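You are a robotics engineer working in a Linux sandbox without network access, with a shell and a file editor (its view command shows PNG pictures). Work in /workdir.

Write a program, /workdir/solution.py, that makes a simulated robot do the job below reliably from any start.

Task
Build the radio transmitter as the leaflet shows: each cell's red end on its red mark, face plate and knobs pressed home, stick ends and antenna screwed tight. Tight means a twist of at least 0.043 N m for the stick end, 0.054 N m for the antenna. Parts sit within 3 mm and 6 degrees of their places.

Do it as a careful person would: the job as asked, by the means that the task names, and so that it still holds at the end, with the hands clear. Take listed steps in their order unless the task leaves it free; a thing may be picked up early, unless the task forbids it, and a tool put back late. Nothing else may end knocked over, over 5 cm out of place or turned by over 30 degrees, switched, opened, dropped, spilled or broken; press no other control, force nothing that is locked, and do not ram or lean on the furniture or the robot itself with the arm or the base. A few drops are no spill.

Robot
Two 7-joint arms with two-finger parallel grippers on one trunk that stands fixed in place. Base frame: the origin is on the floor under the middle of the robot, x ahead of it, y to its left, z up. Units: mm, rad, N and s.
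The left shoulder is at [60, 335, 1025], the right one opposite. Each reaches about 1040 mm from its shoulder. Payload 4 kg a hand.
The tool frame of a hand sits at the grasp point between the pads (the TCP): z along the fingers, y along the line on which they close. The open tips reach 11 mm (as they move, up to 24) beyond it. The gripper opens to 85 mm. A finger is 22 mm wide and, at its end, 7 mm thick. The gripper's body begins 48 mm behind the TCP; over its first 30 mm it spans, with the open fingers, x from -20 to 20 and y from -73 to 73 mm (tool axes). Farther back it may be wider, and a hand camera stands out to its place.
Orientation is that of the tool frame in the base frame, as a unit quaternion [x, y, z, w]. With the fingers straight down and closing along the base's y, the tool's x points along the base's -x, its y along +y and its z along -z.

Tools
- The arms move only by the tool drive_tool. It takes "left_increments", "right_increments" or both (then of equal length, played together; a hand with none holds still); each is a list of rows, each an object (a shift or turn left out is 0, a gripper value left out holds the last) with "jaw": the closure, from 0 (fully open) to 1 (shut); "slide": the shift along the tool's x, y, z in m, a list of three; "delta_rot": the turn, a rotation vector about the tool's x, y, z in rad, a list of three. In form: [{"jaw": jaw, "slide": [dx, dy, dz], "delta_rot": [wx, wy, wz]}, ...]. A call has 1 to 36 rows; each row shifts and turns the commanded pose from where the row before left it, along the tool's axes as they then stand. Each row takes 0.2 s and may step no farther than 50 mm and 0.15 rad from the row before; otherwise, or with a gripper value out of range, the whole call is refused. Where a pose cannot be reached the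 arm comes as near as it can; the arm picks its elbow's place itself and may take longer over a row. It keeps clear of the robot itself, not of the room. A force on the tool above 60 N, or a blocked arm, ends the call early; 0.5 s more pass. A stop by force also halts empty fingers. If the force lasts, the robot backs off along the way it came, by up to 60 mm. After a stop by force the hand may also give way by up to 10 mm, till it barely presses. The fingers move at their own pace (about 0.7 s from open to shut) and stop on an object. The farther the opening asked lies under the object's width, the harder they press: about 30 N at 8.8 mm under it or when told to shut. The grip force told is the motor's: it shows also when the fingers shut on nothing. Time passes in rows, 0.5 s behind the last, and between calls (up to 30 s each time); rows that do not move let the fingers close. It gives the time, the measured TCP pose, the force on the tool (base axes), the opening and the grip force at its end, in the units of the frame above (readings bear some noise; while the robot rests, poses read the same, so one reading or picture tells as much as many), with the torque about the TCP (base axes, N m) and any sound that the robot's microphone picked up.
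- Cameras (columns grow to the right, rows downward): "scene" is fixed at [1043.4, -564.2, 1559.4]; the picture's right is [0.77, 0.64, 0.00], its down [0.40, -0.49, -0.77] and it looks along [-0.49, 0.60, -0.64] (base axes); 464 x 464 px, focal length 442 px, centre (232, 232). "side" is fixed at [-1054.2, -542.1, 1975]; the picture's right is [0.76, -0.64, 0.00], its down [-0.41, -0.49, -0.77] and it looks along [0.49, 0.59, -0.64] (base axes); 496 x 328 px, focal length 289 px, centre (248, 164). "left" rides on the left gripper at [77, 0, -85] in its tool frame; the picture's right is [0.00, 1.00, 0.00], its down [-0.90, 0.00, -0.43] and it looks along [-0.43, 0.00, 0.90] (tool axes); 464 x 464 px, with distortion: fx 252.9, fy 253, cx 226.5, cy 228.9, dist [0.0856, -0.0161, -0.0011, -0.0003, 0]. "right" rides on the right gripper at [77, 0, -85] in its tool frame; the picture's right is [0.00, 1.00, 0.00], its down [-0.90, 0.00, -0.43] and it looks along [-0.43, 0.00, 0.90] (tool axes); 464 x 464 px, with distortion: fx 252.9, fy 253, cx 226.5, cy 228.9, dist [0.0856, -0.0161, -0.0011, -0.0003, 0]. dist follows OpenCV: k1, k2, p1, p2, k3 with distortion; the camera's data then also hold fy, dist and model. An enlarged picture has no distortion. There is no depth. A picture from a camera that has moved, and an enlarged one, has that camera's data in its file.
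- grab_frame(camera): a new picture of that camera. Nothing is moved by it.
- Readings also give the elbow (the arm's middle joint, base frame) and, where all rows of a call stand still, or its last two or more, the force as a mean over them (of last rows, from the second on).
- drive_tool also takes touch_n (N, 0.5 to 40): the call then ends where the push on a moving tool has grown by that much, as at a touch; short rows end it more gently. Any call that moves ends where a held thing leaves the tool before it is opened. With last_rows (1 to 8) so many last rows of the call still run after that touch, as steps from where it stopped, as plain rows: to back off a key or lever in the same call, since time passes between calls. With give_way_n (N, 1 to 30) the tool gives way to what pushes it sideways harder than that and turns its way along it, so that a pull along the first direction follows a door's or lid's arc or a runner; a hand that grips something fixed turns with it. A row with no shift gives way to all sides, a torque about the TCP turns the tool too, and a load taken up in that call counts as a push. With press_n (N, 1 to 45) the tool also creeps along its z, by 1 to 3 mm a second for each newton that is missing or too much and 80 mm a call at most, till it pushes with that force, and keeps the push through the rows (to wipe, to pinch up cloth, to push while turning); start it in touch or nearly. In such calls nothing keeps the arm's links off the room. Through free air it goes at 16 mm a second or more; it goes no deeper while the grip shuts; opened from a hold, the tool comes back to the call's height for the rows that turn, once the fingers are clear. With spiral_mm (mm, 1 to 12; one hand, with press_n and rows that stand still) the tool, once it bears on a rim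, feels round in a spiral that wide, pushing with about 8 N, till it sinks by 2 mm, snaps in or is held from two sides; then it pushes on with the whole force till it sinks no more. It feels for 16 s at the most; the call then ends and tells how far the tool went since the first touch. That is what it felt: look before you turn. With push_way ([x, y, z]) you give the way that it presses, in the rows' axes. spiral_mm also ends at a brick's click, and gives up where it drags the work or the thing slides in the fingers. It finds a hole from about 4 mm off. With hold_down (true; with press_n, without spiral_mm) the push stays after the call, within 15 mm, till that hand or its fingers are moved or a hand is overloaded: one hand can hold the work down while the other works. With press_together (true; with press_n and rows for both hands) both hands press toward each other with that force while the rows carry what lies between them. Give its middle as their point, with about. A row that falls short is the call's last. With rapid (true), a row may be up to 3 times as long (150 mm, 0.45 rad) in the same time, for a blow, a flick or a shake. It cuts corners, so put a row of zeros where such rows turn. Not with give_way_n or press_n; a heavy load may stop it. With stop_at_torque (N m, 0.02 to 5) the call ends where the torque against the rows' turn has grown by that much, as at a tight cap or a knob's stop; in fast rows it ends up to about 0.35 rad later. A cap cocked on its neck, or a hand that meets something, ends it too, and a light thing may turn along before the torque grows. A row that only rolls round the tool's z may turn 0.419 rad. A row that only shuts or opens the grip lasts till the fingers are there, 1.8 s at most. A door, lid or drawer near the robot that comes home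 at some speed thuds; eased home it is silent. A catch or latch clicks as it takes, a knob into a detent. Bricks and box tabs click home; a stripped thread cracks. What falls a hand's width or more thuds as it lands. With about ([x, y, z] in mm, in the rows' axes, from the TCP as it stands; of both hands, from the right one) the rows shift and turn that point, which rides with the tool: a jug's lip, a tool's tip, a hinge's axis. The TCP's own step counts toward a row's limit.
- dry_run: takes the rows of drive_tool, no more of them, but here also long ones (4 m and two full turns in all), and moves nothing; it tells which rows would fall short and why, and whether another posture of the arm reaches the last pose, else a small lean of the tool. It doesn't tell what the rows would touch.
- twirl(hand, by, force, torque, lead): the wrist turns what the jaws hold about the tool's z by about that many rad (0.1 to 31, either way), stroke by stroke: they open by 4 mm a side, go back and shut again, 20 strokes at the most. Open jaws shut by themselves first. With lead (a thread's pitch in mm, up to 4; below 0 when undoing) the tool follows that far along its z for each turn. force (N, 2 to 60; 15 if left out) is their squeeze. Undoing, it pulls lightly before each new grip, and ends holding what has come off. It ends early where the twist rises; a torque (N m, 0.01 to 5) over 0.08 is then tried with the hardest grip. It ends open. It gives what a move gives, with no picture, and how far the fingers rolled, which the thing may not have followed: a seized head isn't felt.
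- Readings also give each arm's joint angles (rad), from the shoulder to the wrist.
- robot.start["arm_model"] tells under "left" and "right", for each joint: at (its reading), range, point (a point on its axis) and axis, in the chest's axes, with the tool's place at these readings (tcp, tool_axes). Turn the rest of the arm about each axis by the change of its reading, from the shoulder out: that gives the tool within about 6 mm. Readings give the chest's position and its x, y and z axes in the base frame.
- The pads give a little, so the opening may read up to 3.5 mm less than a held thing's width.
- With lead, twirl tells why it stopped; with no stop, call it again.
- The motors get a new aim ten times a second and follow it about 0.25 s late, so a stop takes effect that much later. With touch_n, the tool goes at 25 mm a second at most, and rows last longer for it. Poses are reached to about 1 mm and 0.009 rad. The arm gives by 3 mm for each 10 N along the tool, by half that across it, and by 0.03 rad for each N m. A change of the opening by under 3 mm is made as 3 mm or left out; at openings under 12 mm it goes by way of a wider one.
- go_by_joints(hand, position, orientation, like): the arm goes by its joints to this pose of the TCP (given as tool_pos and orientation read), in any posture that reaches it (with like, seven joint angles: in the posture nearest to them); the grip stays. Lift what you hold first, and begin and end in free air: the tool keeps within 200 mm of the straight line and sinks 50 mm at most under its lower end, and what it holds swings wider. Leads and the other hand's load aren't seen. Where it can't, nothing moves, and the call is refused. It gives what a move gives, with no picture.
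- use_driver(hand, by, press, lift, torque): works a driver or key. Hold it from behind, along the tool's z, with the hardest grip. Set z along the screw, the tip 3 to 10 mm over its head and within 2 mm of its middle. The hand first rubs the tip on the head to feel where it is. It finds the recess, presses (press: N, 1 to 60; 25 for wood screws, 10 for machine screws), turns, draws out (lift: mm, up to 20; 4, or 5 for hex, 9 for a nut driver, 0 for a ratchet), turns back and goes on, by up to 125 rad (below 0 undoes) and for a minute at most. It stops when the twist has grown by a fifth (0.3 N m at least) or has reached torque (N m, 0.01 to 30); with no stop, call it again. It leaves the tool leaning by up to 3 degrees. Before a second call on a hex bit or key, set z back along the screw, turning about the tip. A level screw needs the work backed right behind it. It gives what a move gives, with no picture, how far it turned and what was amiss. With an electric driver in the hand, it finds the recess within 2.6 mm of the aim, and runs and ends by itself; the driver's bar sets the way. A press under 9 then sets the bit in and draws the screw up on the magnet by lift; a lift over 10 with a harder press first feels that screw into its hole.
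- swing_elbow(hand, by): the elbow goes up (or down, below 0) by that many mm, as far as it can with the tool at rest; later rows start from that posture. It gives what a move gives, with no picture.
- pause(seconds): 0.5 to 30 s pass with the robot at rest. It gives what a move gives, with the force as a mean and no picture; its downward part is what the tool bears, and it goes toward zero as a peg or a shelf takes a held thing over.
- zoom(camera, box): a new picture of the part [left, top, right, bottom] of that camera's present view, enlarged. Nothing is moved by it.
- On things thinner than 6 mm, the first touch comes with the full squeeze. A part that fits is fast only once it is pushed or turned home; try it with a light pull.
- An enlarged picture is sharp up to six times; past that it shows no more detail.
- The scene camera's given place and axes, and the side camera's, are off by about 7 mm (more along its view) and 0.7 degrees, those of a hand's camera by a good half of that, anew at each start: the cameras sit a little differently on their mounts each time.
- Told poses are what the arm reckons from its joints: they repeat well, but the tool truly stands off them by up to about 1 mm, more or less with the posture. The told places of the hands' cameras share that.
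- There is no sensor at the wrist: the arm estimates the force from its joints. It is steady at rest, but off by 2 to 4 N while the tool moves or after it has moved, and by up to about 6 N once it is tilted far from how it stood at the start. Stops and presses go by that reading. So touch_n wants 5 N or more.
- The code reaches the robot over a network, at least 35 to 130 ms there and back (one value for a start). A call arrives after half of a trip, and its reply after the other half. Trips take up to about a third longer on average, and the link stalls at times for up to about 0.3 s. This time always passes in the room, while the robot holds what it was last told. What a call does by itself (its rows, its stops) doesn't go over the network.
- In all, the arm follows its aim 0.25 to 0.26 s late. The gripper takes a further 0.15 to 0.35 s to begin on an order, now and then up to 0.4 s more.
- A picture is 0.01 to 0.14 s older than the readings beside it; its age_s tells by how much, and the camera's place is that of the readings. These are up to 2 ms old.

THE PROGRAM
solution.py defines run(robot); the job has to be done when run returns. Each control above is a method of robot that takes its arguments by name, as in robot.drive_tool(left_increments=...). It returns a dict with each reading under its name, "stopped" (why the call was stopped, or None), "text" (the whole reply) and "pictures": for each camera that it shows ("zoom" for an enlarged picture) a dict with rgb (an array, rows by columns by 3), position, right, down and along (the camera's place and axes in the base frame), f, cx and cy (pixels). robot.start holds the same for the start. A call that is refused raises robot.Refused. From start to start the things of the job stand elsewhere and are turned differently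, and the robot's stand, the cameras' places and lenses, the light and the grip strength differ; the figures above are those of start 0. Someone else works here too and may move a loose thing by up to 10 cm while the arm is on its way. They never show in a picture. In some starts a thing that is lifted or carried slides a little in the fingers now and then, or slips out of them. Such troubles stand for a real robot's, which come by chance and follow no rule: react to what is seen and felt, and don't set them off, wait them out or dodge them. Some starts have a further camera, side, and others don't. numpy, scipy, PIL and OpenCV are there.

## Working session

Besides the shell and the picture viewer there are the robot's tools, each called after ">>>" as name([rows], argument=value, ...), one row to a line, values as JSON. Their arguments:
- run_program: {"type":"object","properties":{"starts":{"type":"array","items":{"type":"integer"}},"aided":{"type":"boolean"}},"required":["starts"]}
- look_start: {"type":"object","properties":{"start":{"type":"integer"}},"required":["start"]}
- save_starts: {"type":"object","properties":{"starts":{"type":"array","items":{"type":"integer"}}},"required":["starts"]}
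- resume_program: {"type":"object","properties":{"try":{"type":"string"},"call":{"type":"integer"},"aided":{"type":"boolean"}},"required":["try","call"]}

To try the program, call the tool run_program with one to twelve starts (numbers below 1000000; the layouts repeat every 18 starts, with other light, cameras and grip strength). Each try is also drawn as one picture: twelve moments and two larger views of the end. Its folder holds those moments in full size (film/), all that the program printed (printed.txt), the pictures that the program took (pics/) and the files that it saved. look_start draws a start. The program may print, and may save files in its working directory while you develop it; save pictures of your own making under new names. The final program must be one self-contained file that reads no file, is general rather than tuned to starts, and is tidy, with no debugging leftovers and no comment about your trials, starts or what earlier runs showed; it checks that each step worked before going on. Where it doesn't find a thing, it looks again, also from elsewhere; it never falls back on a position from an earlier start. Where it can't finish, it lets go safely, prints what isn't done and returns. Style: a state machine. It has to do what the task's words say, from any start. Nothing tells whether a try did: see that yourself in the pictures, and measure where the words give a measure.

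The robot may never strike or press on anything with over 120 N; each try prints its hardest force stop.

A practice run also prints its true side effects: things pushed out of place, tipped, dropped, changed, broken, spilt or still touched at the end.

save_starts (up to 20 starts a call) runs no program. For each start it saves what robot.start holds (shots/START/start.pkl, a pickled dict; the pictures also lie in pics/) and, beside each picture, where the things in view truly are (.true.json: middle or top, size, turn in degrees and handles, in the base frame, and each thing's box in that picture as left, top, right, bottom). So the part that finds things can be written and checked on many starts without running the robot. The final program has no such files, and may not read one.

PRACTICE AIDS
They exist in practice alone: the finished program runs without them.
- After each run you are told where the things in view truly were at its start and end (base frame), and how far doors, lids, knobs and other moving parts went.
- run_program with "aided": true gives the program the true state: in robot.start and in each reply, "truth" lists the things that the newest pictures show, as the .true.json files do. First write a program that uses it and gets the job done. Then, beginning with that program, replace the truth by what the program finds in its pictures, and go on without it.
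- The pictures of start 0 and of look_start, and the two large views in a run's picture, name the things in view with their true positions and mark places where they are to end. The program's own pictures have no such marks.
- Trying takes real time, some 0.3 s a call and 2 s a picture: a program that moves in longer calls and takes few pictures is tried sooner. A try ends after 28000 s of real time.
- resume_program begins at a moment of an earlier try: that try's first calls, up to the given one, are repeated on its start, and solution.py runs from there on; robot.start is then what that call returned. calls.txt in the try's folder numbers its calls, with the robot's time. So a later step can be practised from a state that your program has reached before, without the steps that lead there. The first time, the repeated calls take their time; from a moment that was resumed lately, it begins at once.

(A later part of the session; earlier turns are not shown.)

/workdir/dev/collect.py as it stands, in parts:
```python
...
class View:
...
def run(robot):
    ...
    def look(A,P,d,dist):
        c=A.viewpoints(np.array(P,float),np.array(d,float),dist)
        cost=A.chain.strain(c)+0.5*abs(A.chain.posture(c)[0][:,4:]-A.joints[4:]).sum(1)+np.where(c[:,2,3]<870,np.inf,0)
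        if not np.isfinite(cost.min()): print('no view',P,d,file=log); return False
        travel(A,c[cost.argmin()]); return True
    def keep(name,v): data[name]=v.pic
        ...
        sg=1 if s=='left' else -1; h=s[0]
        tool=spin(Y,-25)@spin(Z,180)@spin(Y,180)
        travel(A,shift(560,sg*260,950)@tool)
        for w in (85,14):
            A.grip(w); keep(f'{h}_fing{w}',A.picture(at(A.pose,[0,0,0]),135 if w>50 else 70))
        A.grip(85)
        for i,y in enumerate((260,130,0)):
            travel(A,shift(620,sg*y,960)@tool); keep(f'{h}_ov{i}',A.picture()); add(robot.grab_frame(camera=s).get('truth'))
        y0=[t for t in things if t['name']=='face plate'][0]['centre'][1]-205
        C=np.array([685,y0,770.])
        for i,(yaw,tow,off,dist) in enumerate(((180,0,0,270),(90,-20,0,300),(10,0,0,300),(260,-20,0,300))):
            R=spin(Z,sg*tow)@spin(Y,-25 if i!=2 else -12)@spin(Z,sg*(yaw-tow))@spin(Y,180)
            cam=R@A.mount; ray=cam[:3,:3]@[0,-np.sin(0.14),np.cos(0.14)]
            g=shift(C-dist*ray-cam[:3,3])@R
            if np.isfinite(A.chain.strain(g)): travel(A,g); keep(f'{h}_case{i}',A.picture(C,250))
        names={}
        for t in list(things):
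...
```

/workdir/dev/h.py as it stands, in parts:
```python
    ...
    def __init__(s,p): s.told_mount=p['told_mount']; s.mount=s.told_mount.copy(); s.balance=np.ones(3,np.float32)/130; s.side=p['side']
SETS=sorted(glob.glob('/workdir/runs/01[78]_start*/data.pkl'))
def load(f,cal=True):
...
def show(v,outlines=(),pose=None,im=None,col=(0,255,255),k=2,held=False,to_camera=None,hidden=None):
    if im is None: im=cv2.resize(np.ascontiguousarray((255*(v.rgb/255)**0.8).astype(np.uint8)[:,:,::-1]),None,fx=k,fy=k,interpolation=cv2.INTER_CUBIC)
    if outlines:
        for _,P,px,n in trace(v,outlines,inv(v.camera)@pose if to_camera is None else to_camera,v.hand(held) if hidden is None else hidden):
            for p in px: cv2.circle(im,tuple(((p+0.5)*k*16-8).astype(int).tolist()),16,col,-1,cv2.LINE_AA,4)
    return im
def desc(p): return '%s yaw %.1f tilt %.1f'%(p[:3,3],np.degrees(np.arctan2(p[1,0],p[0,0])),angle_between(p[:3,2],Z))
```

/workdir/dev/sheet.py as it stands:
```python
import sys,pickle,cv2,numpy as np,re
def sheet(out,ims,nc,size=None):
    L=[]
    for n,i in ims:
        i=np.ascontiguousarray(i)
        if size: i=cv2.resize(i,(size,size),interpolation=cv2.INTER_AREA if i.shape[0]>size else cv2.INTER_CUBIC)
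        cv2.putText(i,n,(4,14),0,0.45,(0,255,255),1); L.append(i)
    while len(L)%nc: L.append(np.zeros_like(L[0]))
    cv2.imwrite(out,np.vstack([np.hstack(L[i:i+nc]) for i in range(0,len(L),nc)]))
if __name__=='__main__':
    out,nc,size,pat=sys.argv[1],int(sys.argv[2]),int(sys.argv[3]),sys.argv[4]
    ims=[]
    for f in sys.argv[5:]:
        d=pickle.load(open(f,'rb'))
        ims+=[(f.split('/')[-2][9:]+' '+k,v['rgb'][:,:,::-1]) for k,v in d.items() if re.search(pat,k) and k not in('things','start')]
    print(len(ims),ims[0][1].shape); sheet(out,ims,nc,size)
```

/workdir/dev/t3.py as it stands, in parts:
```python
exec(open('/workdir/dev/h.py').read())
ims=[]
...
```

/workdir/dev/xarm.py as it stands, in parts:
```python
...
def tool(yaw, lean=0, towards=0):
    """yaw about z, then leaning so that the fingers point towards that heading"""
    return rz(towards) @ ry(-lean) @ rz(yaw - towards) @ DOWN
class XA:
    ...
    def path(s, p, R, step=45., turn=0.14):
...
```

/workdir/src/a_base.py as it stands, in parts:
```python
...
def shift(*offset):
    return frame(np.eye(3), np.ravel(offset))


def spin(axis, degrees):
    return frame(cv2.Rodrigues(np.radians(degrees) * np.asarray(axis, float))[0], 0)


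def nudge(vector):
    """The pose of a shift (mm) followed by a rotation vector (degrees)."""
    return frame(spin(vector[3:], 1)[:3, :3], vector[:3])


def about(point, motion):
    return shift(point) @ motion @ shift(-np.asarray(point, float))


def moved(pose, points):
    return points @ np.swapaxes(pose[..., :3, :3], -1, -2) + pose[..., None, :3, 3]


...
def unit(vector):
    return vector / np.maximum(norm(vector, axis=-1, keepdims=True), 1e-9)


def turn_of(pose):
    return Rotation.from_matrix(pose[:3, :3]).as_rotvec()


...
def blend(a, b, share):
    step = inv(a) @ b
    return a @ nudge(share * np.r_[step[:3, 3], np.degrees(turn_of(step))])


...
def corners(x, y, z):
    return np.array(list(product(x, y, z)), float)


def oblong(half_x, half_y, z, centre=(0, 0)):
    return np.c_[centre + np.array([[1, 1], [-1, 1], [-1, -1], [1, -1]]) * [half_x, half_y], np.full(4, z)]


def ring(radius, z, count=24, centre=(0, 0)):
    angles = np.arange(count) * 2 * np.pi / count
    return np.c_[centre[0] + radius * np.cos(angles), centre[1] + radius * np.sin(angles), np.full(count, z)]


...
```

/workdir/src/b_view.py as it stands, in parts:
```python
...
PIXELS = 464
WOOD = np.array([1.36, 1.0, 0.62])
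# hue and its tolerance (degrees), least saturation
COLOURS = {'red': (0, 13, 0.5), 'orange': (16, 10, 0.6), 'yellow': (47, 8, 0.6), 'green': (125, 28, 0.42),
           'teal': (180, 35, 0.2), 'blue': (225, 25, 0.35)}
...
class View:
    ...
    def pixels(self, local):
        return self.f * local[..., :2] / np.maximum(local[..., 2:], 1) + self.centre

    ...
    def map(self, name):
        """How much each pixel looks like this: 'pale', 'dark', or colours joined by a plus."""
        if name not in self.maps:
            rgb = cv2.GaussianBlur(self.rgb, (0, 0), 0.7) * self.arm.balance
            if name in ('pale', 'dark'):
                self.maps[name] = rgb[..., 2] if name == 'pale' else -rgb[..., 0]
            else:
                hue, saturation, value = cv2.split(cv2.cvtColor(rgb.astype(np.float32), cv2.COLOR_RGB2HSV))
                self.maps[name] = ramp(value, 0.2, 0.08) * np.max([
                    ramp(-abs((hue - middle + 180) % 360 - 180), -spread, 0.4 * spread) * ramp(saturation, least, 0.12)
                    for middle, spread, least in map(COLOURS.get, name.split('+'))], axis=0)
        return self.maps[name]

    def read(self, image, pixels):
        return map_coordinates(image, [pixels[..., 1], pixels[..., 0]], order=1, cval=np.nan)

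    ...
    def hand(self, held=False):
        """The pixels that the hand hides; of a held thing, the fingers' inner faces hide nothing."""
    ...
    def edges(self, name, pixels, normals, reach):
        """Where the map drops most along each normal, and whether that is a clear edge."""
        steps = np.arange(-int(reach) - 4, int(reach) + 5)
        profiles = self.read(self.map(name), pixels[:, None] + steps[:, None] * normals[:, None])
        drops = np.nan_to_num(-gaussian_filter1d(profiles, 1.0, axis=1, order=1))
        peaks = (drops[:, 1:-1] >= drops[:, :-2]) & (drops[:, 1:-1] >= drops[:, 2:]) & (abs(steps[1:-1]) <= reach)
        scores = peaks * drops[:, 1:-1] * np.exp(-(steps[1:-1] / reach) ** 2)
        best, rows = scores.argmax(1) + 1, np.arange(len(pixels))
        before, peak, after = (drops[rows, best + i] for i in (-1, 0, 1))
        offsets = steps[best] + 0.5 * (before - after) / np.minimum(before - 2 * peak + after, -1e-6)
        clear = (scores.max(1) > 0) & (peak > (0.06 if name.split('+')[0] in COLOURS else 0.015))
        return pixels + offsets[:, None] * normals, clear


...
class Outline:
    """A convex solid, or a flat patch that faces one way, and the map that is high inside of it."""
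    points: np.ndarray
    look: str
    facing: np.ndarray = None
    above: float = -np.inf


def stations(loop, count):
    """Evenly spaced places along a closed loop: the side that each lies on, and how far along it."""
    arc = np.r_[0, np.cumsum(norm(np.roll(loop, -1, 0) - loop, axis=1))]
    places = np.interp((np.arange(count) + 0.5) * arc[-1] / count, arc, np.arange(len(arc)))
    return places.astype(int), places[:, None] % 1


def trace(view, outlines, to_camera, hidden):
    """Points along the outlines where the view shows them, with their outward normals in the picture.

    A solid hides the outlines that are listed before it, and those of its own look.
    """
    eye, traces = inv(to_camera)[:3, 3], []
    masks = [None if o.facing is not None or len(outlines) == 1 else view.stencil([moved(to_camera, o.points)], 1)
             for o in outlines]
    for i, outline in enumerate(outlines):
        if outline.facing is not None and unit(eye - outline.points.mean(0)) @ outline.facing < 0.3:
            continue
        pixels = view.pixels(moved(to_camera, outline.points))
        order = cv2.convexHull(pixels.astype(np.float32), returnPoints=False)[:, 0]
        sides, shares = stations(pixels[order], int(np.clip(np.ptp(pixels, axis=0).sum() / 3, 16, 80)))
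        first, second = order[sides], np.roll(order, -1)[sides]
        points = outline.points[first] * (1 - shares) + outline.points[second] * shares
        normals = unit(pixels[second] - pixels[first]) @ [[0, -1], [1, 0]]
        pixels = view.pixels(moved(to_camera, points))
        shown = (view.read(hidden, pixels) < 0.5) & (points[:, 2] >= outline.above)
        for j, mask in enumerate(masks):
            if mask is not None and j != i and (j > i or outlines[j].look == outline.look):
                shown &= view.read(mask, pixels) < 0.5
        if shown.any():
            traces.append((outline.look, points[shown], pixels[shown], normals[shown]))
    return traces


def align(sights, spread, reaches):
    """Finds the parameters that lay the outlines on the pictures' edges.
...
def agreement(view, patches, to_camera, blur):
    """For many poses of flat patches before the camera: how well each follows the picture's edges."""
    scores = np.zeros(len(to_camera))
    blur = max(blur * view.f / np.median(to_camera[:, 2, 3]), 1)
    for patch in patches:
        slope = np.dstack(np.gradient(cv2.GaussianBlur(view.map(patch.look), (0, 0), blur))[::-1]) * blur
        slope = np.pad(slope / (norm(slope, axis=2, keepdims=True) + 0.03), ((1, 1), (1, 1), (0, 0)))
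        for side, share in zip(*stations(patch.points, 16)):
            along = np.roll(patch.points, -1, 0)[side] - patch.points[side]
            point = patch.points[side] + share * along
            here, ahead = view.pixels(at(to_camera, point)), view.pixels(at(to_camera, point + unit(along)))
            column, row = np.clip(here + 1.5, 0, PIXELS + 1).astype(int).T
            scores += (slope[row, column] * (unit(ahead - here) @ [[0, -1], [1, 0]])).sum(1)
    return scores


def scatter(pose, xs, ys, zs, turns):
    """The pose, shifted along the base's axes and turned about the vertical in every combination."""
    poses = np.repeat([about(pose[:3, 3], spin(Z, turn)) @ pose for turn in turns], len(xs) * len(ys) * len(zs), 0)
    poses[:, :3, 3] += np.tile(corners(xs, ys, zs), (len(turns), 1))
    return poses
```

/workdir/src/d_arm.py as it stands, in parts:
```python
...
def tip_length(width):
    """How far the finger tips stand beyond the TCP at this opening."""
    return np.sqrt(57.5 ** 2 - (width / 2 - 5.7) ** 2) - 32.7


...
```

View /workdir/v/a.png

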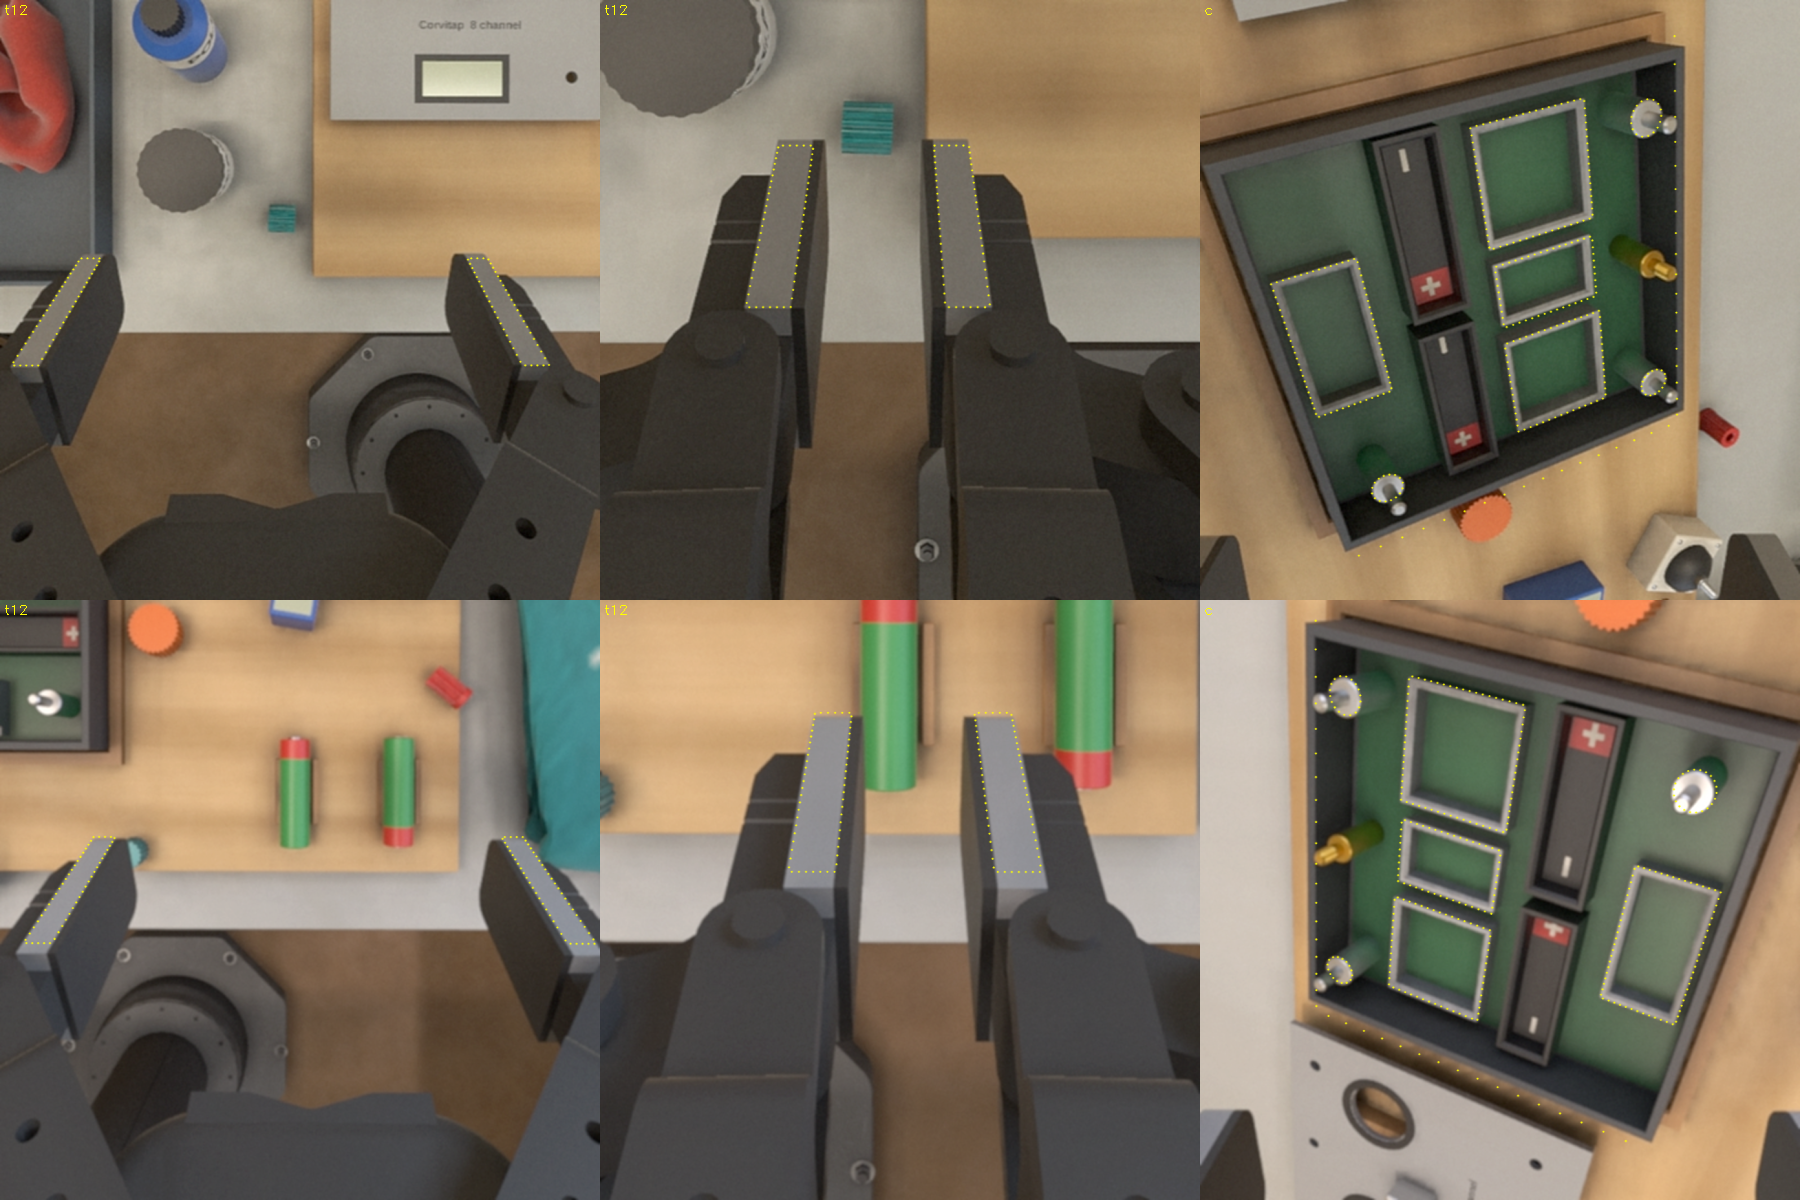

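```bash
cd /workdir; python - <<'EOF'
s=open('/workdir/src/b_view.py').read()
s=s.replace('''    above: float = -np.inf
''','''    keep: object = lambda points: np.ones(len(points), bool)
''')
s=s.replace("(points[:, 2] >= outline.above)","outline.keep(points)")
s=s.replace("(j > i or outlines[j].look == outline.look)","(j > i or (outlines[j].look == outline.look and masks[i] is not None))")
s=s.replace("A solid hides the outlines that are listed before it, and those of its own look.","A solid hides the outlines that are listed before it, and the solids of its own look.")
s=s.replace('''        for side, share in zip(*stations(patch.points, 16)):
            along = np.roll(patch.points, -1, 0)[side] - patch.points[side]
            point = patch.points[side] + share * along
''','''        sides, shares = stations(patch.points, 16)
        alongs = (np.roll(patch.points, -1, 0) - patch.points)[sides]
        points = patch.points[sides] + shares * alongs
        for point, along in zip(points[patch.keep(points)], alongs[patch.keep(points)]):
''')
open('/workdir/src/b_view.py','w').write(s)
EOF
cat > dev/ba1.py <<'EOF'
exec(open('/workdir/dev/h.py').read())
POSTS=[(73,62),(73,-62),(-64,-62)]
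P0=dict(gx=30,gy=47,go=24.5,gi=21.5,rx=30,rox=23.5,roy=14.5,rix=20.5,riy=11.5,dx=-65,dy=5,dox=16.5,doy=30.5,dix=13.5,diy=27.5,
  px=73,py=62,mx=-64,my=-62,pr=7,pz=30,cx=90,cy=85,cz=32,fi=1.4,fo=6.3,fx=11,ft=1.5,fs=0,fw=0,foc=0,fz=15)
if os.path.exists('/workdir/dev/p1.pkl'): P0.update(pickle.load(open('/workdir/dev/p1.pkl','rb')))
def frames(p):
    L=[((p['gx'],s*p['gy']),p['go'],p['go'],p['gi'],p['gi']) for s in(1,-1)]+[((p['rx'],0),p['rox'],p['roy'],p['rix'],p['riy']),((p['dx'],p['dy']),p['dox'],p['doy'],p['dix'],p['diy'])]
    return [o for c,a,b,e,f in L for o in(Outline(oblong(a,b,p['fz'],c),'pale',Z),Outline(oblong(e,f,p['fz'],c),'dark',Z))]
def casem(p):
    return [Outline(corners((-p['cx'],p['cx']),(-p['cy'],p['cy']),(0,p['cz'])),'dark',keep=lambda q:q[:,2]>p['cz']-0.3)]+frames(p)+[Outline(ring(p['pr'],p['pz'],24,c),'pale',Z) for c in((p['px'],p['py']),(p['px'],-p['py']),(p['mx'],p['my']))]
def fingers(w,p):
    t=tip_length(w)-p['ft']+p['fs']*(w>50); w=w+p['fw']*(w>50); R=spin(Y,90)[:3,:3].T; out=[]
    for s in(1,-1):
        out.append(Outline(oblong(15,(p['fo']-p['fi'])/2,p['fx'],(16-t,s*(w/2+(p['fo']+p['fi'])/2)))@R,'pale',X,lambda q:abs(q[:,2]-t+16)<14.9))
        out.append(Outline(oblong(0.5,2.5,p['fx'],(0.5-t,s*(w/2+3.2)))@R,'dark',X,lambda q:q[:,2]>t-0.01))
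    return out
NONE=np.zeros((PIXELS,PIXELS),np.float32)
def calibrate(f,p,ims=None):
    d,arms,V,_=load(f,False); t0=time.time()
    y0=[t for t in d['things'] if t['name']=='face plate'][0]['centre'][1]-205
    out={}; CASE=casem(p)
    for h in 'lr':
        A=arms[h]; fv=[V[h+'_fing85'],V[h+'_fing14']]
        g=scatter(inv(A.told_mount),np.arange(-14,14.1,1),np.arange(-14,14.1,1),np.arange(-18,18.1,3),[-1,0,1])
        sc=sum(agreement(v,fingers(v.width,p),g,0.5) for v in fv)
        A.mount=inv(g[sc.argmax()])
        cv=[V[k] for k in V if k.startswith(h+'_case')]
        g=scatter(shift(685,y0,752),np.arange(-10,10.1,1),np.arange(-10,10.1,1),[-4,0,4],[-1,0,1])
        case=g[agreement(cv[0],frames(p),inv(cv[0].camera)@g,0.8).argmax()]
        m0=A.mount; piv=shift(0,0,10)
        mount=lambda x: piv@nudge(x[:6])@inv(piv)@m0
        cp=lambda x: case@nudge([x[6],x[7],x[8],0,0,x[9]])
        sights=[(v,fingers(v.width,p),lambda x:inv(mount(x)),NONE) for v in fv]+[(v,CASE,lambda x,v=v:inv(v.tool@mount(x))@cp(x),v.hand()) for v in cv]
        x,sup=align(sights,[3,3,3,1,1,1,5,5,5,2],(4,3,3,2,1.5,1,0.7))
        A.mount=mount(x); e=inv(A.told_mount)@A.mount
        if ims is not None:
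            print(f[-18:-9],h,'%.1f'%sc.max(),'sup %.2f'%sup,e[:3,3],np.degrees(turn_of(e)),desc(shift(0,-y0,0)@cp(x)))
            if len(ims)<6: ims+=[(f[-12:-9],show(v,fingers(v.width,p),v.tool,hidden=NONE)) for v in fv]+[('c',show(cv[-1],CASE,cp(x)))]
        out[h]=(A.mount,A.balance); out['case']=out['case'+h]=cp(x)
    out['case']=blend(out['casel'],out['caser'],0.5)
    pickle.dump(out,open(f.replace('data.pkl','cal.pkl'),'wb'))
    return V,out
def bundle(items,p,free,nx,prior,reach=0.8):
    """items: (view, model(p), place(x_local), hidden, global index list, jitter)"""
    N=len(free)+nx; H=np.diag(np.r_[np.full(len(free),1/9.),1/np.asarray(prior)**2]); g=np.zeros(N); al=[]
    for v,model,place,hid,idx,jit in items:
        n=len(idx); T=place(np.zeros(n)); tr=trace(v,model(p),T,hid)
        if not tr: continue
        pts,nr=(np.vstack([t[i] for t in tr]) for i in(1,3)); sc=v.f/moved(T,pts)[:,2].mean()
        E,ok=map(np.concatenate,zip(*[v.edges(l,px,w,max(reach*sc,2)) for l,_,px,w in tr]))
        m=lambda T,pts,v=v:((v.pixels(moved(T,pts))-E)*nr).sum(1)/sc
        r=m(T,pts); J=[]
        for k in free:
            q=dict(p); q[k]+=1e-4
            if k=='foc':
                f0=v.f; v.f=f0*(1+1e-7); J.append((m(T,pts)-r)/1e-4); v.f=f0; continue
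            t2=trace(v,model(q),T,hid); p2=np.vstack([t[1] for t in t2])
            J.append((m(T,p2)-r)/1e-4 if p2.shape==pts.shape and abs(p2-pts).max()<0.01 else np.zeros(len(r)))
        J+=[(m(place(1e-3*e),pts)-r)/1e-3 for e in np.eye(n)]
        c=moved(T,pts).mean(0)
        J+=[(m(about(c,nudge(1e-3*e))@T,pts)-r)/1e-3 for e in np.eye(6)]
        J=np.array(J).T; w=ok*0.25/0.2**2/(1+(r/(reach/2))**2); Hh=J.T*w@J; gg=J.T*w@r
        K=Hh[:-6,-6:]@inv(Hh[-6:,-6:]+np.diag(1/(jit*np.array([1,1,1,.15,.15,.15]))**2))
        ii=np.r_[np.arange(len(free)),len(free)+np.array(idx)]
        H[np.ix_(ii,ii)]+=Hh[:-6,:-6]-K@Hh[-6:,:-6]; g[ii]+=gg[:-6]-K@gg[-6:]; al.append(abs(r[ok]))
    s=-np.linalg.solve(H,g); sd=np.sqrt(np.diag(inv(H))); al=np.concatenate(al)
    print('median miss %.3f p80 %.3f'%(np.median(al),np.percentile(al,80)))
    for k,d in zip(free,s): p[k]+=d
    print(' '.join(f'{k}={p[k]:.2f}±{e:.2f}' for k,e in zip(free,sd)))
    return s[len(free):]
if __name__=='__main__':
  p=dict(P0); free=[k for k in p if k not in sys.argv[2].split(',')]
  for it in range(int(sys.argv[1])):
    items=[]; n=0
    for f in SETS:
        V,out=calibrate(f,p)
        for h in 'lr':
            m0=out[h][0]; case=out['case'+h]; piv=shift(0,0,10); idx=list(range(n,n+10)); n+=10
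            mount=lambda x,m0=m0: piv@nudge(x[:6])@inv(piv)@m0
            for k,v in V.items():
                if k.startswith(h+'_fing'): items.append((v,lambda p,v=v:fingers(v.width,p),lambda x,mount=mount:inv(mount(x)),NONE,idx,0.05))
                if k.startswith(h+'_case'): items.append((v,casem,lambda x,v=v,mount=mount,case=case:inv(v.tool@mount(x))@case@nudge([x[6],x[7],x[8],0,0,x[9]]),v.hand(),idx,0.25))
    p['foc']=0; bundle(items,p,free,n,np.full(n,10.),1.5 if it<1 and not os.path.exists('/workdir/dev/p1.pkl') else 0.8)
  pickle.dump(p,open('/workdir/dev/p1.pkl','wb'))
  ims=[]
  for f in SETS: calibrate(f,p,ims)
  sheet('v/a.png',ims,3,600)
EOF
time python dev/ba1.py 3 fz,fx,foc,fw
```

```text
median miss 0.256 p80 0.547
gx=30.25±0.03 gy=47.14±0.03 go=24.80±0.02 gi=21.57±0.01 rx=29.57±0.03 rox=23.69±0.02 roy=14.69±0.01 rix=20.73±0.03 riy=11.61±0.01 dx=-65.26±0.05 dy=4.97±0.01 dox=16.64±0.01 doy=30.71±0.02 dix=13.63±0.01 diy=27.67±0.02 px=73.21±0.05 py=62.21±0.04 mx=-64.19±0.05 my=-62.30±0.04 pr=6.99±0.01 pz=31.26±0.04 cx=90.34±0.07 cy=85.33±0.06 cz=32.81±0.05 fi=1.54±0.01 fo=6.63±0.02 ft=3.40±0.31 fs=-0.10±0.11
median miss 0.206 p80 0.466
gx=30.27±0.03 gy=47.10±0.03 go=24.80±0.02 gi=21.54±0.02 rx=29.48±0.03 rox=23.68±0.02 roy=14.70±0.01 rix=20.71±0.03 riy=11.61±0.01 dx=-65.19±0.05 dy=4.97±0.01 dox=16.65±0.01 doy=30.70±0.02 dix=13.62±0.01 diy=27.63±0.02 px=73.15±0.06 py=62.16±0.04 mx=-64.12±0.05 my=-62.27±0.04 pr=7.01±0.01 pz=31.46±0.04 cx=90.26±0.07 cy=85.26±0.06 cz=32.91±0.05 fi=1.55±0.01 fo=6.64±0.02 ft=3.58±0.31 fs=-0.04±0.11
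median miss 0.202 p80 0.462
gx=30.28±0.03 gy=47.09±0.03 go=24.81±0.02 gi=21.53±0.01 rx=29.44±0.03 rox=23.68±0.02 roy=14.70±0.01 rix=20.68±0.02 riy=11.62±0.01 dx=-65.18±0.05 dy=4.97±0.01 dox=16.65±0.01 doy=30.70±0.02 dix=13.62±0.01 diy=27.62±0.02 px=73.13±0.05 py=62.15±0.04 mx=-64.11±0.05 my=-62.27±0.04 pr=7.02±0.01 pz=31.55±0.04 cx=90.26±0.07 cy=85.26±0.06 cz=32.94±0.05 fi=1.55±0.01 fo=6.64±0.02 ft=3.91±0.29 fs=-0.03±0.10
7_start12 l 54.6 sup 0.82 [  3.75  -2.54 -10.93] [ 0.06  0.06 -0.02] [684.72  -0.95 749.91] yaw -0.0 tilt 0.0
7_start12 r 63.6 sup 0.87 [-1.49  1.89 -4.1 ] [-0.22 -0.11 -0.07] [685.28   0.26 751.49] yaw -0.1 tilt 0.0
17_start7 l 56.9 sup 0.88 [-1.43 -0.63  4.9 ] [0.52 0.23 0.21] [685.74   0.02 750.34] yaw -0.1 tilt 0.0
17_start7 r 45.6 sup 0.86 [-1.77  2.15 -1.53] [ 0.14  0.46 -0.41] [685.82  -0.43 751.47] yaw 0.1 tilt 0.0
8_start20 l 56.7 sup 0.87 [-2.54  0.   -4.65] [ 0.14  0.01 -0.29] [686.01   0.56 749.98] yaw -0.0 tilt 0.0
8_start20 r 54.9 sup 0.85 [  1.84  -0.92 -10.77] [0.12 0.   0.31] [685.62  -0.55 752.38] yaw -0.3 tilt 0.0
8_start21 l 55.3 sup 0.87 [2.58 0.58 0.02] [ 0.05  0.05 -0.01] [684.34  -1.25 750.36] yaw -0.0 tilt 0.0
8_start21 r 47.9 sup 0.83 [ 2.34  3.21 -1.82] [ 0.05 -0.2   0.66] [685.39  -0.49 750.54] yaw -0.3 tilt 0.0
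8_start23 l 56.2 sup 0.81 [1.64 2.47 0.87] [ 0.32 -0.19 -0.11] [686.39  -0.92 747.31] yaw 0.1 tilt 0.0
8_start23 r 44.4 sup 0.84 [2.02 2.64 6.42] [-0.   -0.26  0.14] [685.26   0.29 750.88] yaw -0.2 tilt 0.0
8_start24 l 65.0 sup 0.80 [-1.94  0.53 -1.9 ] [ 0.04 -0.47  0.14] [684.92  -1.4  749.59] yaw -0.3 tilt 0.0
8_start24 r 53.4 sup 0.74 [-1.81  3.02  0.23] [-0.43  0.39  0.04] [685.81   1.33 749.79] yaw -0.0 tilt 0.0
8_start26 l 60.5 sup 0.88 [-4.94  7.27  2.66] [ 0.42 -0.26 -0.26] [683.46   0.46 750.04] yaw 0.1 tilt 0.0
8_start26 r 52.0 sup 0.83 [-1.72 -1.47  0.51] [ 0.1   0.56 -0.51] [684.36   0.79 749.53] yaw 0.1 tilt 0.0
8_start27 l 58.9 sup 0.88 [-1.3   3.85 -2.42] [0.26 0.3  0.34] [684.3   -1.36 751.07] yaw -0.2 tilt 0.0
8_start27 r 49.0 sup 0.89 [ 0.46  1.56 -5.31] [ 0.21  0.01 -0.16] [685.58  -1.18 750.3 ] yaw -0.2 tilt 0.0
8_start29 l 56.8 sup 0.89 [-4.6   1.28 -6.49] [-0.44  0.07 -0.45] [685.5    0.18 751.21] yaw 0.2 tilt 0.0
8_start29 r 52.2 sup 0.73 [-0.96 -3.94  2.33] [-0.36  0.15 -0.31] [687.18   2.32 745.69] yaw 0.6 tilt 0.0
8_start31 l 57.9 sup 0.90 [-0.19 -4.21 -3.27] [0.3  0.   0.59] [684.11  -0.11 749.84] yaw -0.1 tilt 0.0
8_start31 r 60.3 sup 0.87 [-2.27  2.62 -1.01] [0.11 0.18 0.04] [684.28  -0.15 753.84] yaw -0.1 tilt 0.0
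real	1m4.112s
user	1m15.017s
sys	0m1.359s
```

```bash
cd /workdir; cat > dev/t3.py <<'EOF'
__name__='x'
exec(open('/workdir/dev/ba1.py').read())
ims=[]
for f in [SETS[i] for i in (4,5,8,9)]:
    d,arms,V,_=load(f)
    for h in 'lr':
      for k in('_fing14','_fing85'):
        v=V[h+k]; im=show(v,fingers(v.width,P0),v.tool,hidden=NONE,k=2)
        ims.append((f[-11:-9]+h+' %.1f'%v.width,im[130:600,230:700] if '14' in k else im[330:800,0:470]))
sheet('v/a.png',ims,4,400)
EOF
python dev/t3.py
```

```text
(no output)
```

View /workdir/v/a.png

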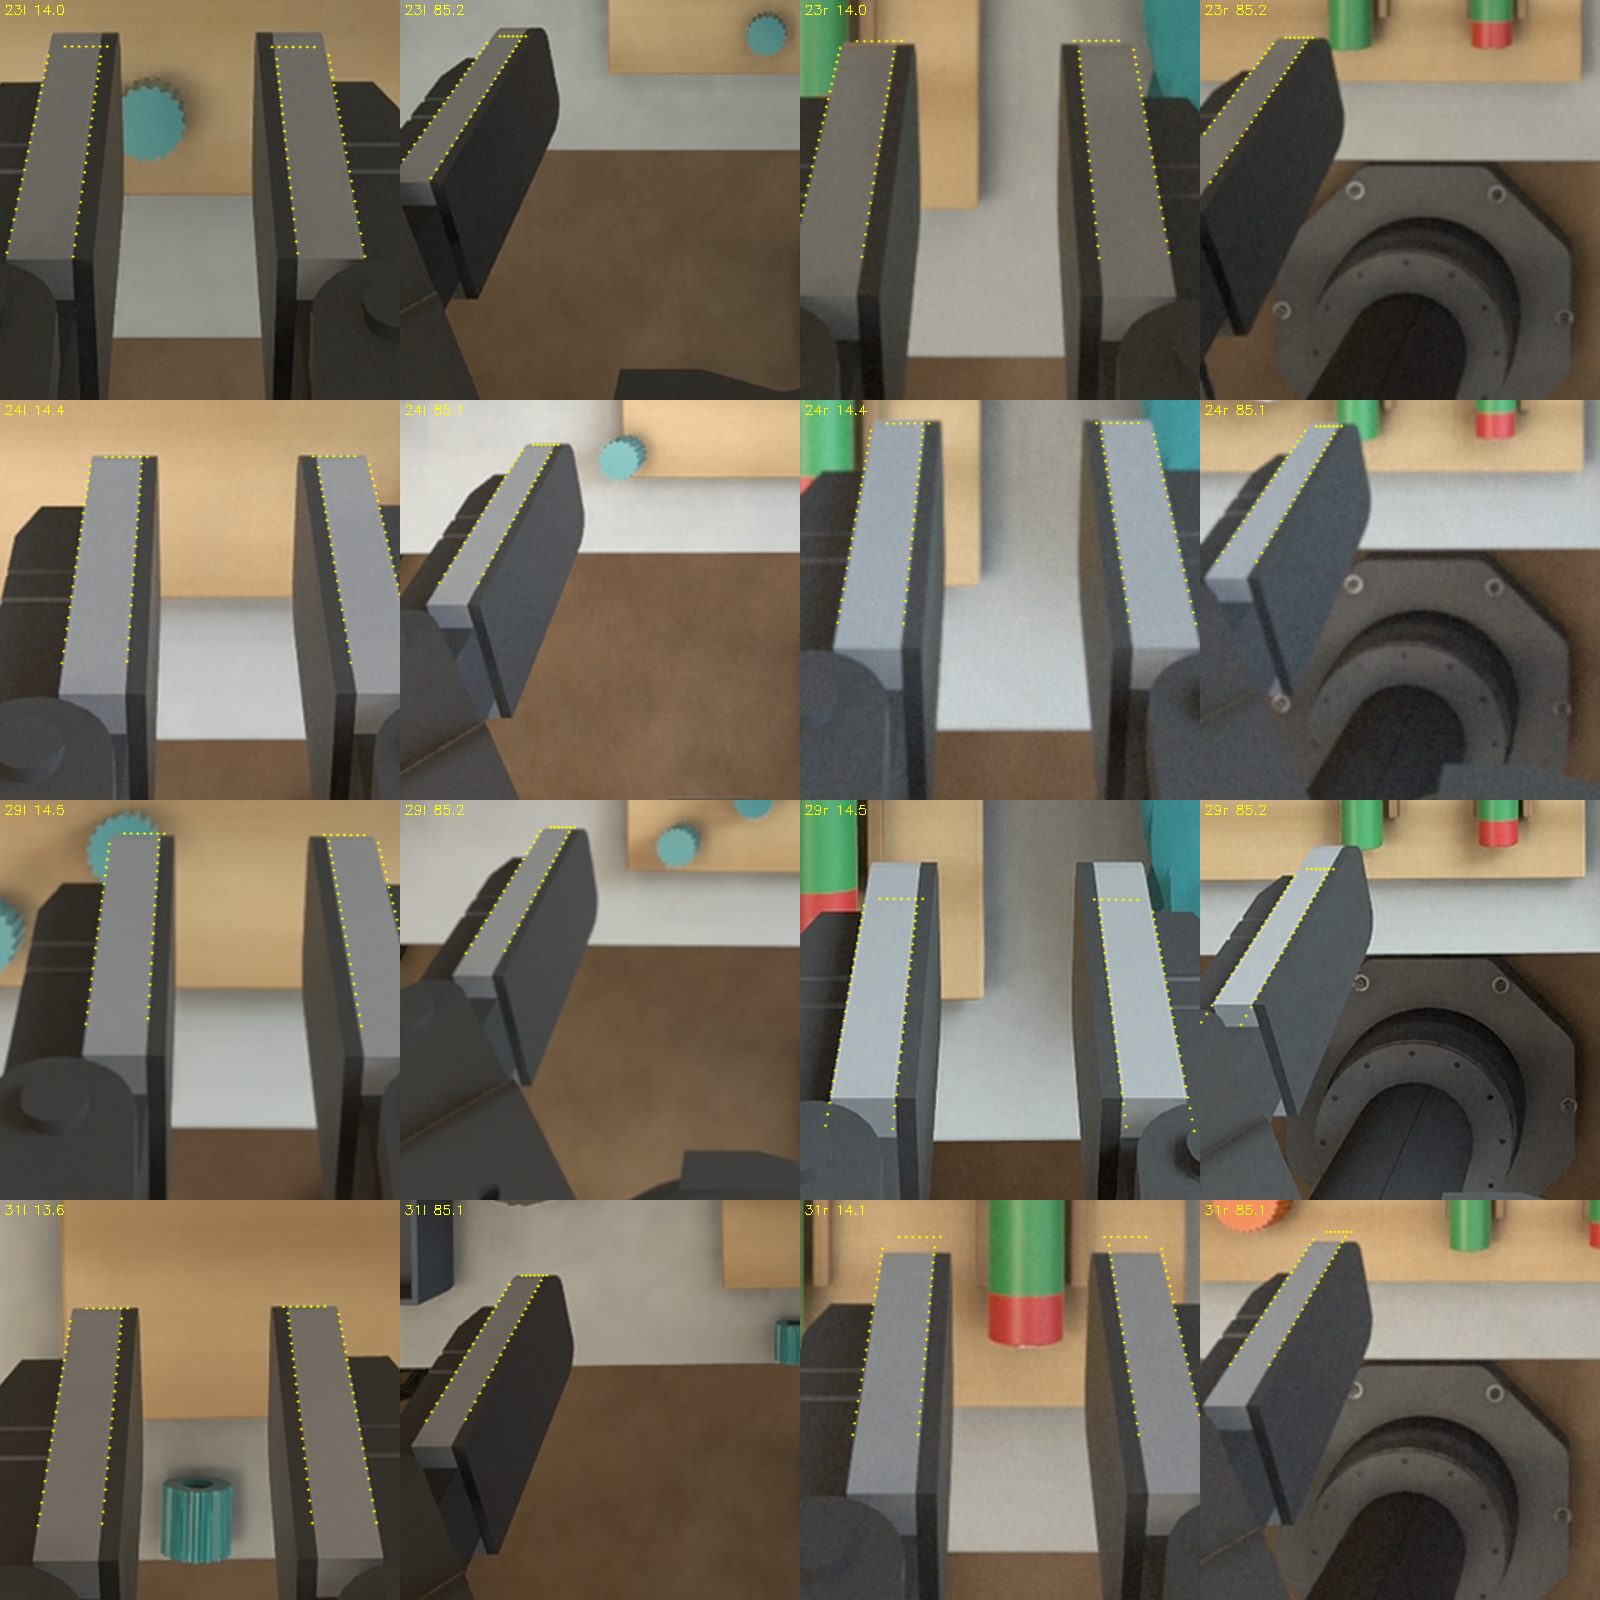

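```bash
cd /workdir; python - <<'EOF'
s=open('/workdir/src/b_view.py').read()
s=s.replace('''this: 'pale', 'dark', or colours joined by a plus."""''','''this: a shade, or colours joined by a plus."""''')
s=s.replace('''            if name in ('pale', 'dark'):
                self.maps[name] = rgb[..., 2] if name == 'pale' else -rgb[..., 0]
''','''            if name in SHADES:
                self.maps[name] = rgb @ np.float32(SHADES[name])
''')
s=s.replace('''# hue and''','''# weights of red, green and blue; an edge of the shade 'either' may rise or fall
SHADES = {'pale': (0, 0, 1), 'dark': (-1, 0, 0), 'either': (0.6, 0.4, 0)}
# hue and''')
s=s.replace('''        peaks = (drops''','''        drops = abs(drops) if name == 'either' else drops
        peaks = (drops''')
s=s.replace("(0.06 if name.split('+')[0] in COLOURS else 0.015)","(0.015 if name in SHADES else 0.06)")
s=s.replace('''            scores += (slope[row, column] * (unit(ahead - here) @ [[0, -1], [1, 0]])).sum(1)
''','''            score = (slope[row, column] * (unit(ahead - here) @ [[0, -1], [1, 0]])).sum(1)
            scores += abs(score) if patch.look == 'either' else score
''')
open('/workdir/src/b_view.py','w').write(s)
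s=open('/workdir/dev/ba1.py').read()
s=s.replace('''        out.append(Outline(oblong(0.5,2.5,p['fx'],(0.5-t,s*(w/2+3.2)))@R,'dark',X,lambda q:q[:,2]>t-0.01))
''','''        out.append(Outline(oblong(0.2,2.5,p['fx'],(0.2-t,s*(w/2+3.2)))@R,'either',X,lambda q:q[:,2]>t-0.01))
        out.append(Outline(oblong(0.2,2,p['fx'],(p['fl']-0.2-t,s*(w/2+4.1)))@R,'either',X,lambda q:q[:,2]<t-p['fl']+0.01))
''').replace("fz=15)","fz=15,fl=34.5)")
s=s.replace("    t=tip_length(w)-p","    w=85 if w>80 else w\n    t=tip_length(w)-p")
s=s.replace('''        A.mount=inv(g[sc.argmax()])
''','''        A.mount=inv(g[sc.argmax()]); m1=A.mount
        x,fs=align([(v,fingers(v.width,p),lambda x:inv(nudge(x)@m1),NONE) for v in fv],[3,3,3,.4,.4,.4],(1.5,1.2,1,0.7,0.5)); A.mount=nudge(x)@m1
''').replace("[3,3,3,1,1,1,5,5,5,2]","[.03,.03,.03,1,1,1,5,5,5,2]").replace("piv=shift(0,0,10)","piv=shift(11,0,5)").replace("'sup %.2f'%sup","'sup %.2f %.2f'%(fs,sup)").replace("np.arange(-18,18.1,3)","np.arange(-18,18.1,1.5)")
open('/workdir/dev/ba1.py','w').write(s)
import pickle
p=pickle.load(open('/workdir/dev/p1.pkl','rb')); p['ft']=2.5; pickle.dump(p,open('/workdir/dev/p1.pkl','wb'))
EOF
time python dev/ba1.py 3 fz,fx,foc,fw
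```

```text
median miss 0.209 p80 0.477
gx=30.28±0.03 gy=47.06±0.03 go=24.79±0.02 gi=21.51±0.02 rx=29.41±0.03 rox=23.67±0.02 roy=14.69±0.01 rix=20.64±0.02 riy=11.61±0.01 dx=-65.12±0.05 dy=4.97±0.01 dox=16.63±0.01 doy=30.68±0.02 dix=13.62±0.01 diy=27.59±0.02 px=73.05±0.06 py=62.09±0.04 mx=-64.05±0.05 my=-62.21±0.04 pr=7.01±0.01 pz=31.62±0.04 cx=90.16±0.07 cy=85.17±0.06 cz=32.99±0.05 fi=1.53±0.01 fo=6.61±0.02 ft=3.20±0.27 fs=-0.09±0.05 fl=33.96±0.05
median miss 0.201 p80 0.471
gx=30.27±0.03 gy=47.05±0.03 go=24.79±0.02 gi=21.51±0.02 rx=29.39±0.03 rox=23.67±0.02 roy=14.69±0.01 rix=20.62±0.02 riy=11.61±0.01 dx=-65.11±0.05 dy=4.97±0.01 dox=16.63±0.01 doy=30.67±0.02 dix=13.62±0.01 diy=27.58±0.02 px=73.04±0.06 py=62.08±0.04 mx=-64.04±0.05 my=-62.20±0.04 pr=7.01±0.01 pz=31.63±0.04 cx=90.15±0.07 cy=85.17±0.06 cz=32.98±0.05 fi=1.53±0.01 fo=6.61±0.02 ft=3.44±0.27 fs=-0.09±0.04 fl=33.92±0.04
median miss 0.200 p80 0.469
gx=30.27±0.03 gy=47.05±0.03 go=24.79±0.02 gi=21.50±0.02 rx=29.38±0.03 rox=23.66±0.02 roy=14.69±0.01 rix=20.61±0.02 riy=11.61±0.01 dx=-65.11±0.05 dy=4.97±0.01 dox=16.63±0.01 doy=30.67±0.02 dix=13.62±0.01 diy=27.57±0.02 px=73.03±0.06 py=62.07±0.04 mx=-64.04±0.05 my=-62.19±0.04 pr=7.01±0.01 pz=31.62±0.04 cx=90.15±0.07 cy=85.16±0.06 cz=32.96±0.05 fi=1.53±0.01 fo=6.61±0.02 ft=3.55±0.27 fs=-0.09±0.04 fl=33.91±0.04
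7_start12 l 80.2 sup 0.93 0.82 [  3.96  -2.57 -10.64] [0.06 0.   0.09] [684.7   -0.94 749.93] yaw -0.2 tilt 0.0
7_start12 r 84.7 sup 0.99 0.85 [-1.64  1.22 -2.57] [-0.26 -0.07 -0.17] [685.7    0.28 750.37] yaw 0.0 tilt 0.0
17_start7 l 67.9 sup 0.91 0.88 [-1.51 -0.3   4.7 ] [0.55 0.26 0.17] [685.53   0.05 750.82] yaw -0.1 tilt 0.0
17_start7 r 69.4 sup 0.91 0.88 [-1.59  1.95 -0.81] [ 0.14  0.42 -0.31] [685.96  -0.42 751.1 ] yaw -0.1 tilt 0.0
8_start20 l 77.2 sup 0.91 0.87 [-2.59 -0.18 -4.72] [ 0.09  0.02 -0.32] [685.89   0.57 750.3 ] yaw 0.0 tilt 0.0
8_start20 r 80.4 sup 0.98 0.84 [ 1.71 -1.53 -9.33] [0.1  0.04 0.23] [686.01  -0.52 751.34] yaw -0.2 tilt 0.0
8_start21 l 70.7 sup 0.91 0.87 [2.62 0.57 0.53] [0.07 0.04 0.02] [684.41  -1.26 750.16] yaw -0.1 tilt 0.0
8_start21 r 71.7 sup 0.93 0.82 [ 2.22  3.06 -1.1 ] [ 0.06 -0.17  0.61] [685.52  -0.48 750.18] yaw -0.2 tilt 0.0
8_start23 l 77.2 sup 0.91 0.81 [ 1.88  3.72 -1.16] [ 0.4  -0.25  0.05] [685.53  -0.81 749.51] yaw -0.1 tilt 0.0
8_start23 r 60.1 sup 0.90 0.84 [1.86 2.34 7.36] [-0.01 -0.21  0.05] [685.48   0.31 750.3 ] yaw -0.1 tilt 0.0
8_start24 l 82.9 sup 0.96 0.80 [-1.95  0.47 -1.58] [ 0.04 -0.47  0.13] [684.93  -1.4  749.57] yaw -0.3 tilt 0.0
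8_start24 r 85.6 sup 0.98 0.75 [-1.9   3.16  0.26] [-0.41  0.42 -0.02] [685.74   1.32 750.  ] yaw 0.0 tilt 0.0
8_start26 l 75.0 sup 0.94 0.86 [-4.79  6.52  4.63] [ 0.41 -0.3  -0.18] [684.08   0.39 748.49] yaw 0.0 tilt 0.0
8_start26 r 80.3 sup 0.99 0.84 [-1.66 -1.14  0.52] [ 0.15  0.54 -0.48] [684.25   0.78 749.8 ] yaw 0.1 tilt 0.0
8_start27 l 80.1 sup 0.92 0.89 [-1.35  3.78 -1.46] [0.3  0.31 0.29] [684.53  -1.38 750.48] yaw -0.2 tilt 0.0
8_start27 r 77.1 sup 0.94 0.89 [ 0.48  1.45 -4.86] [ 0.21 -0.   -0.15] [685.63  -1.17 750.17] yaw -0.2 tilt 0.0
8_start29 l 83.8 sup 0.93 0.90 [-4.38  1.02 -5.91] [-0.46  0.02 -0.36] [685.59   0.17 750.95] yaw 0.1 tilt 0.0
8_start29 r 85.1 sup 1.00 0.67 [-0.75 -0.59 -2.93] [-0.04  0.09 -0.22] [685.07   2.38 750.93] yaw 0.5 tilt 0.0
8_start31 l 75.5 sup 0.93 0.89 [-0.15 -4.26 -2.45] [ 0.33 -0.01  0.61] [684.27  -0.13 749.39] yaw -0.1 tilt 0.0
8_start31 r 84.9 sup 0.97 0.83 [-2.39  1.04  2.2 ] [ 0.01  0.22 -0.01] [685.3   -0.11 751.15] yaw -0.1 tilt 0.0
real	1m57.061s
user	2m10.658s
sys	0m0.780s
```

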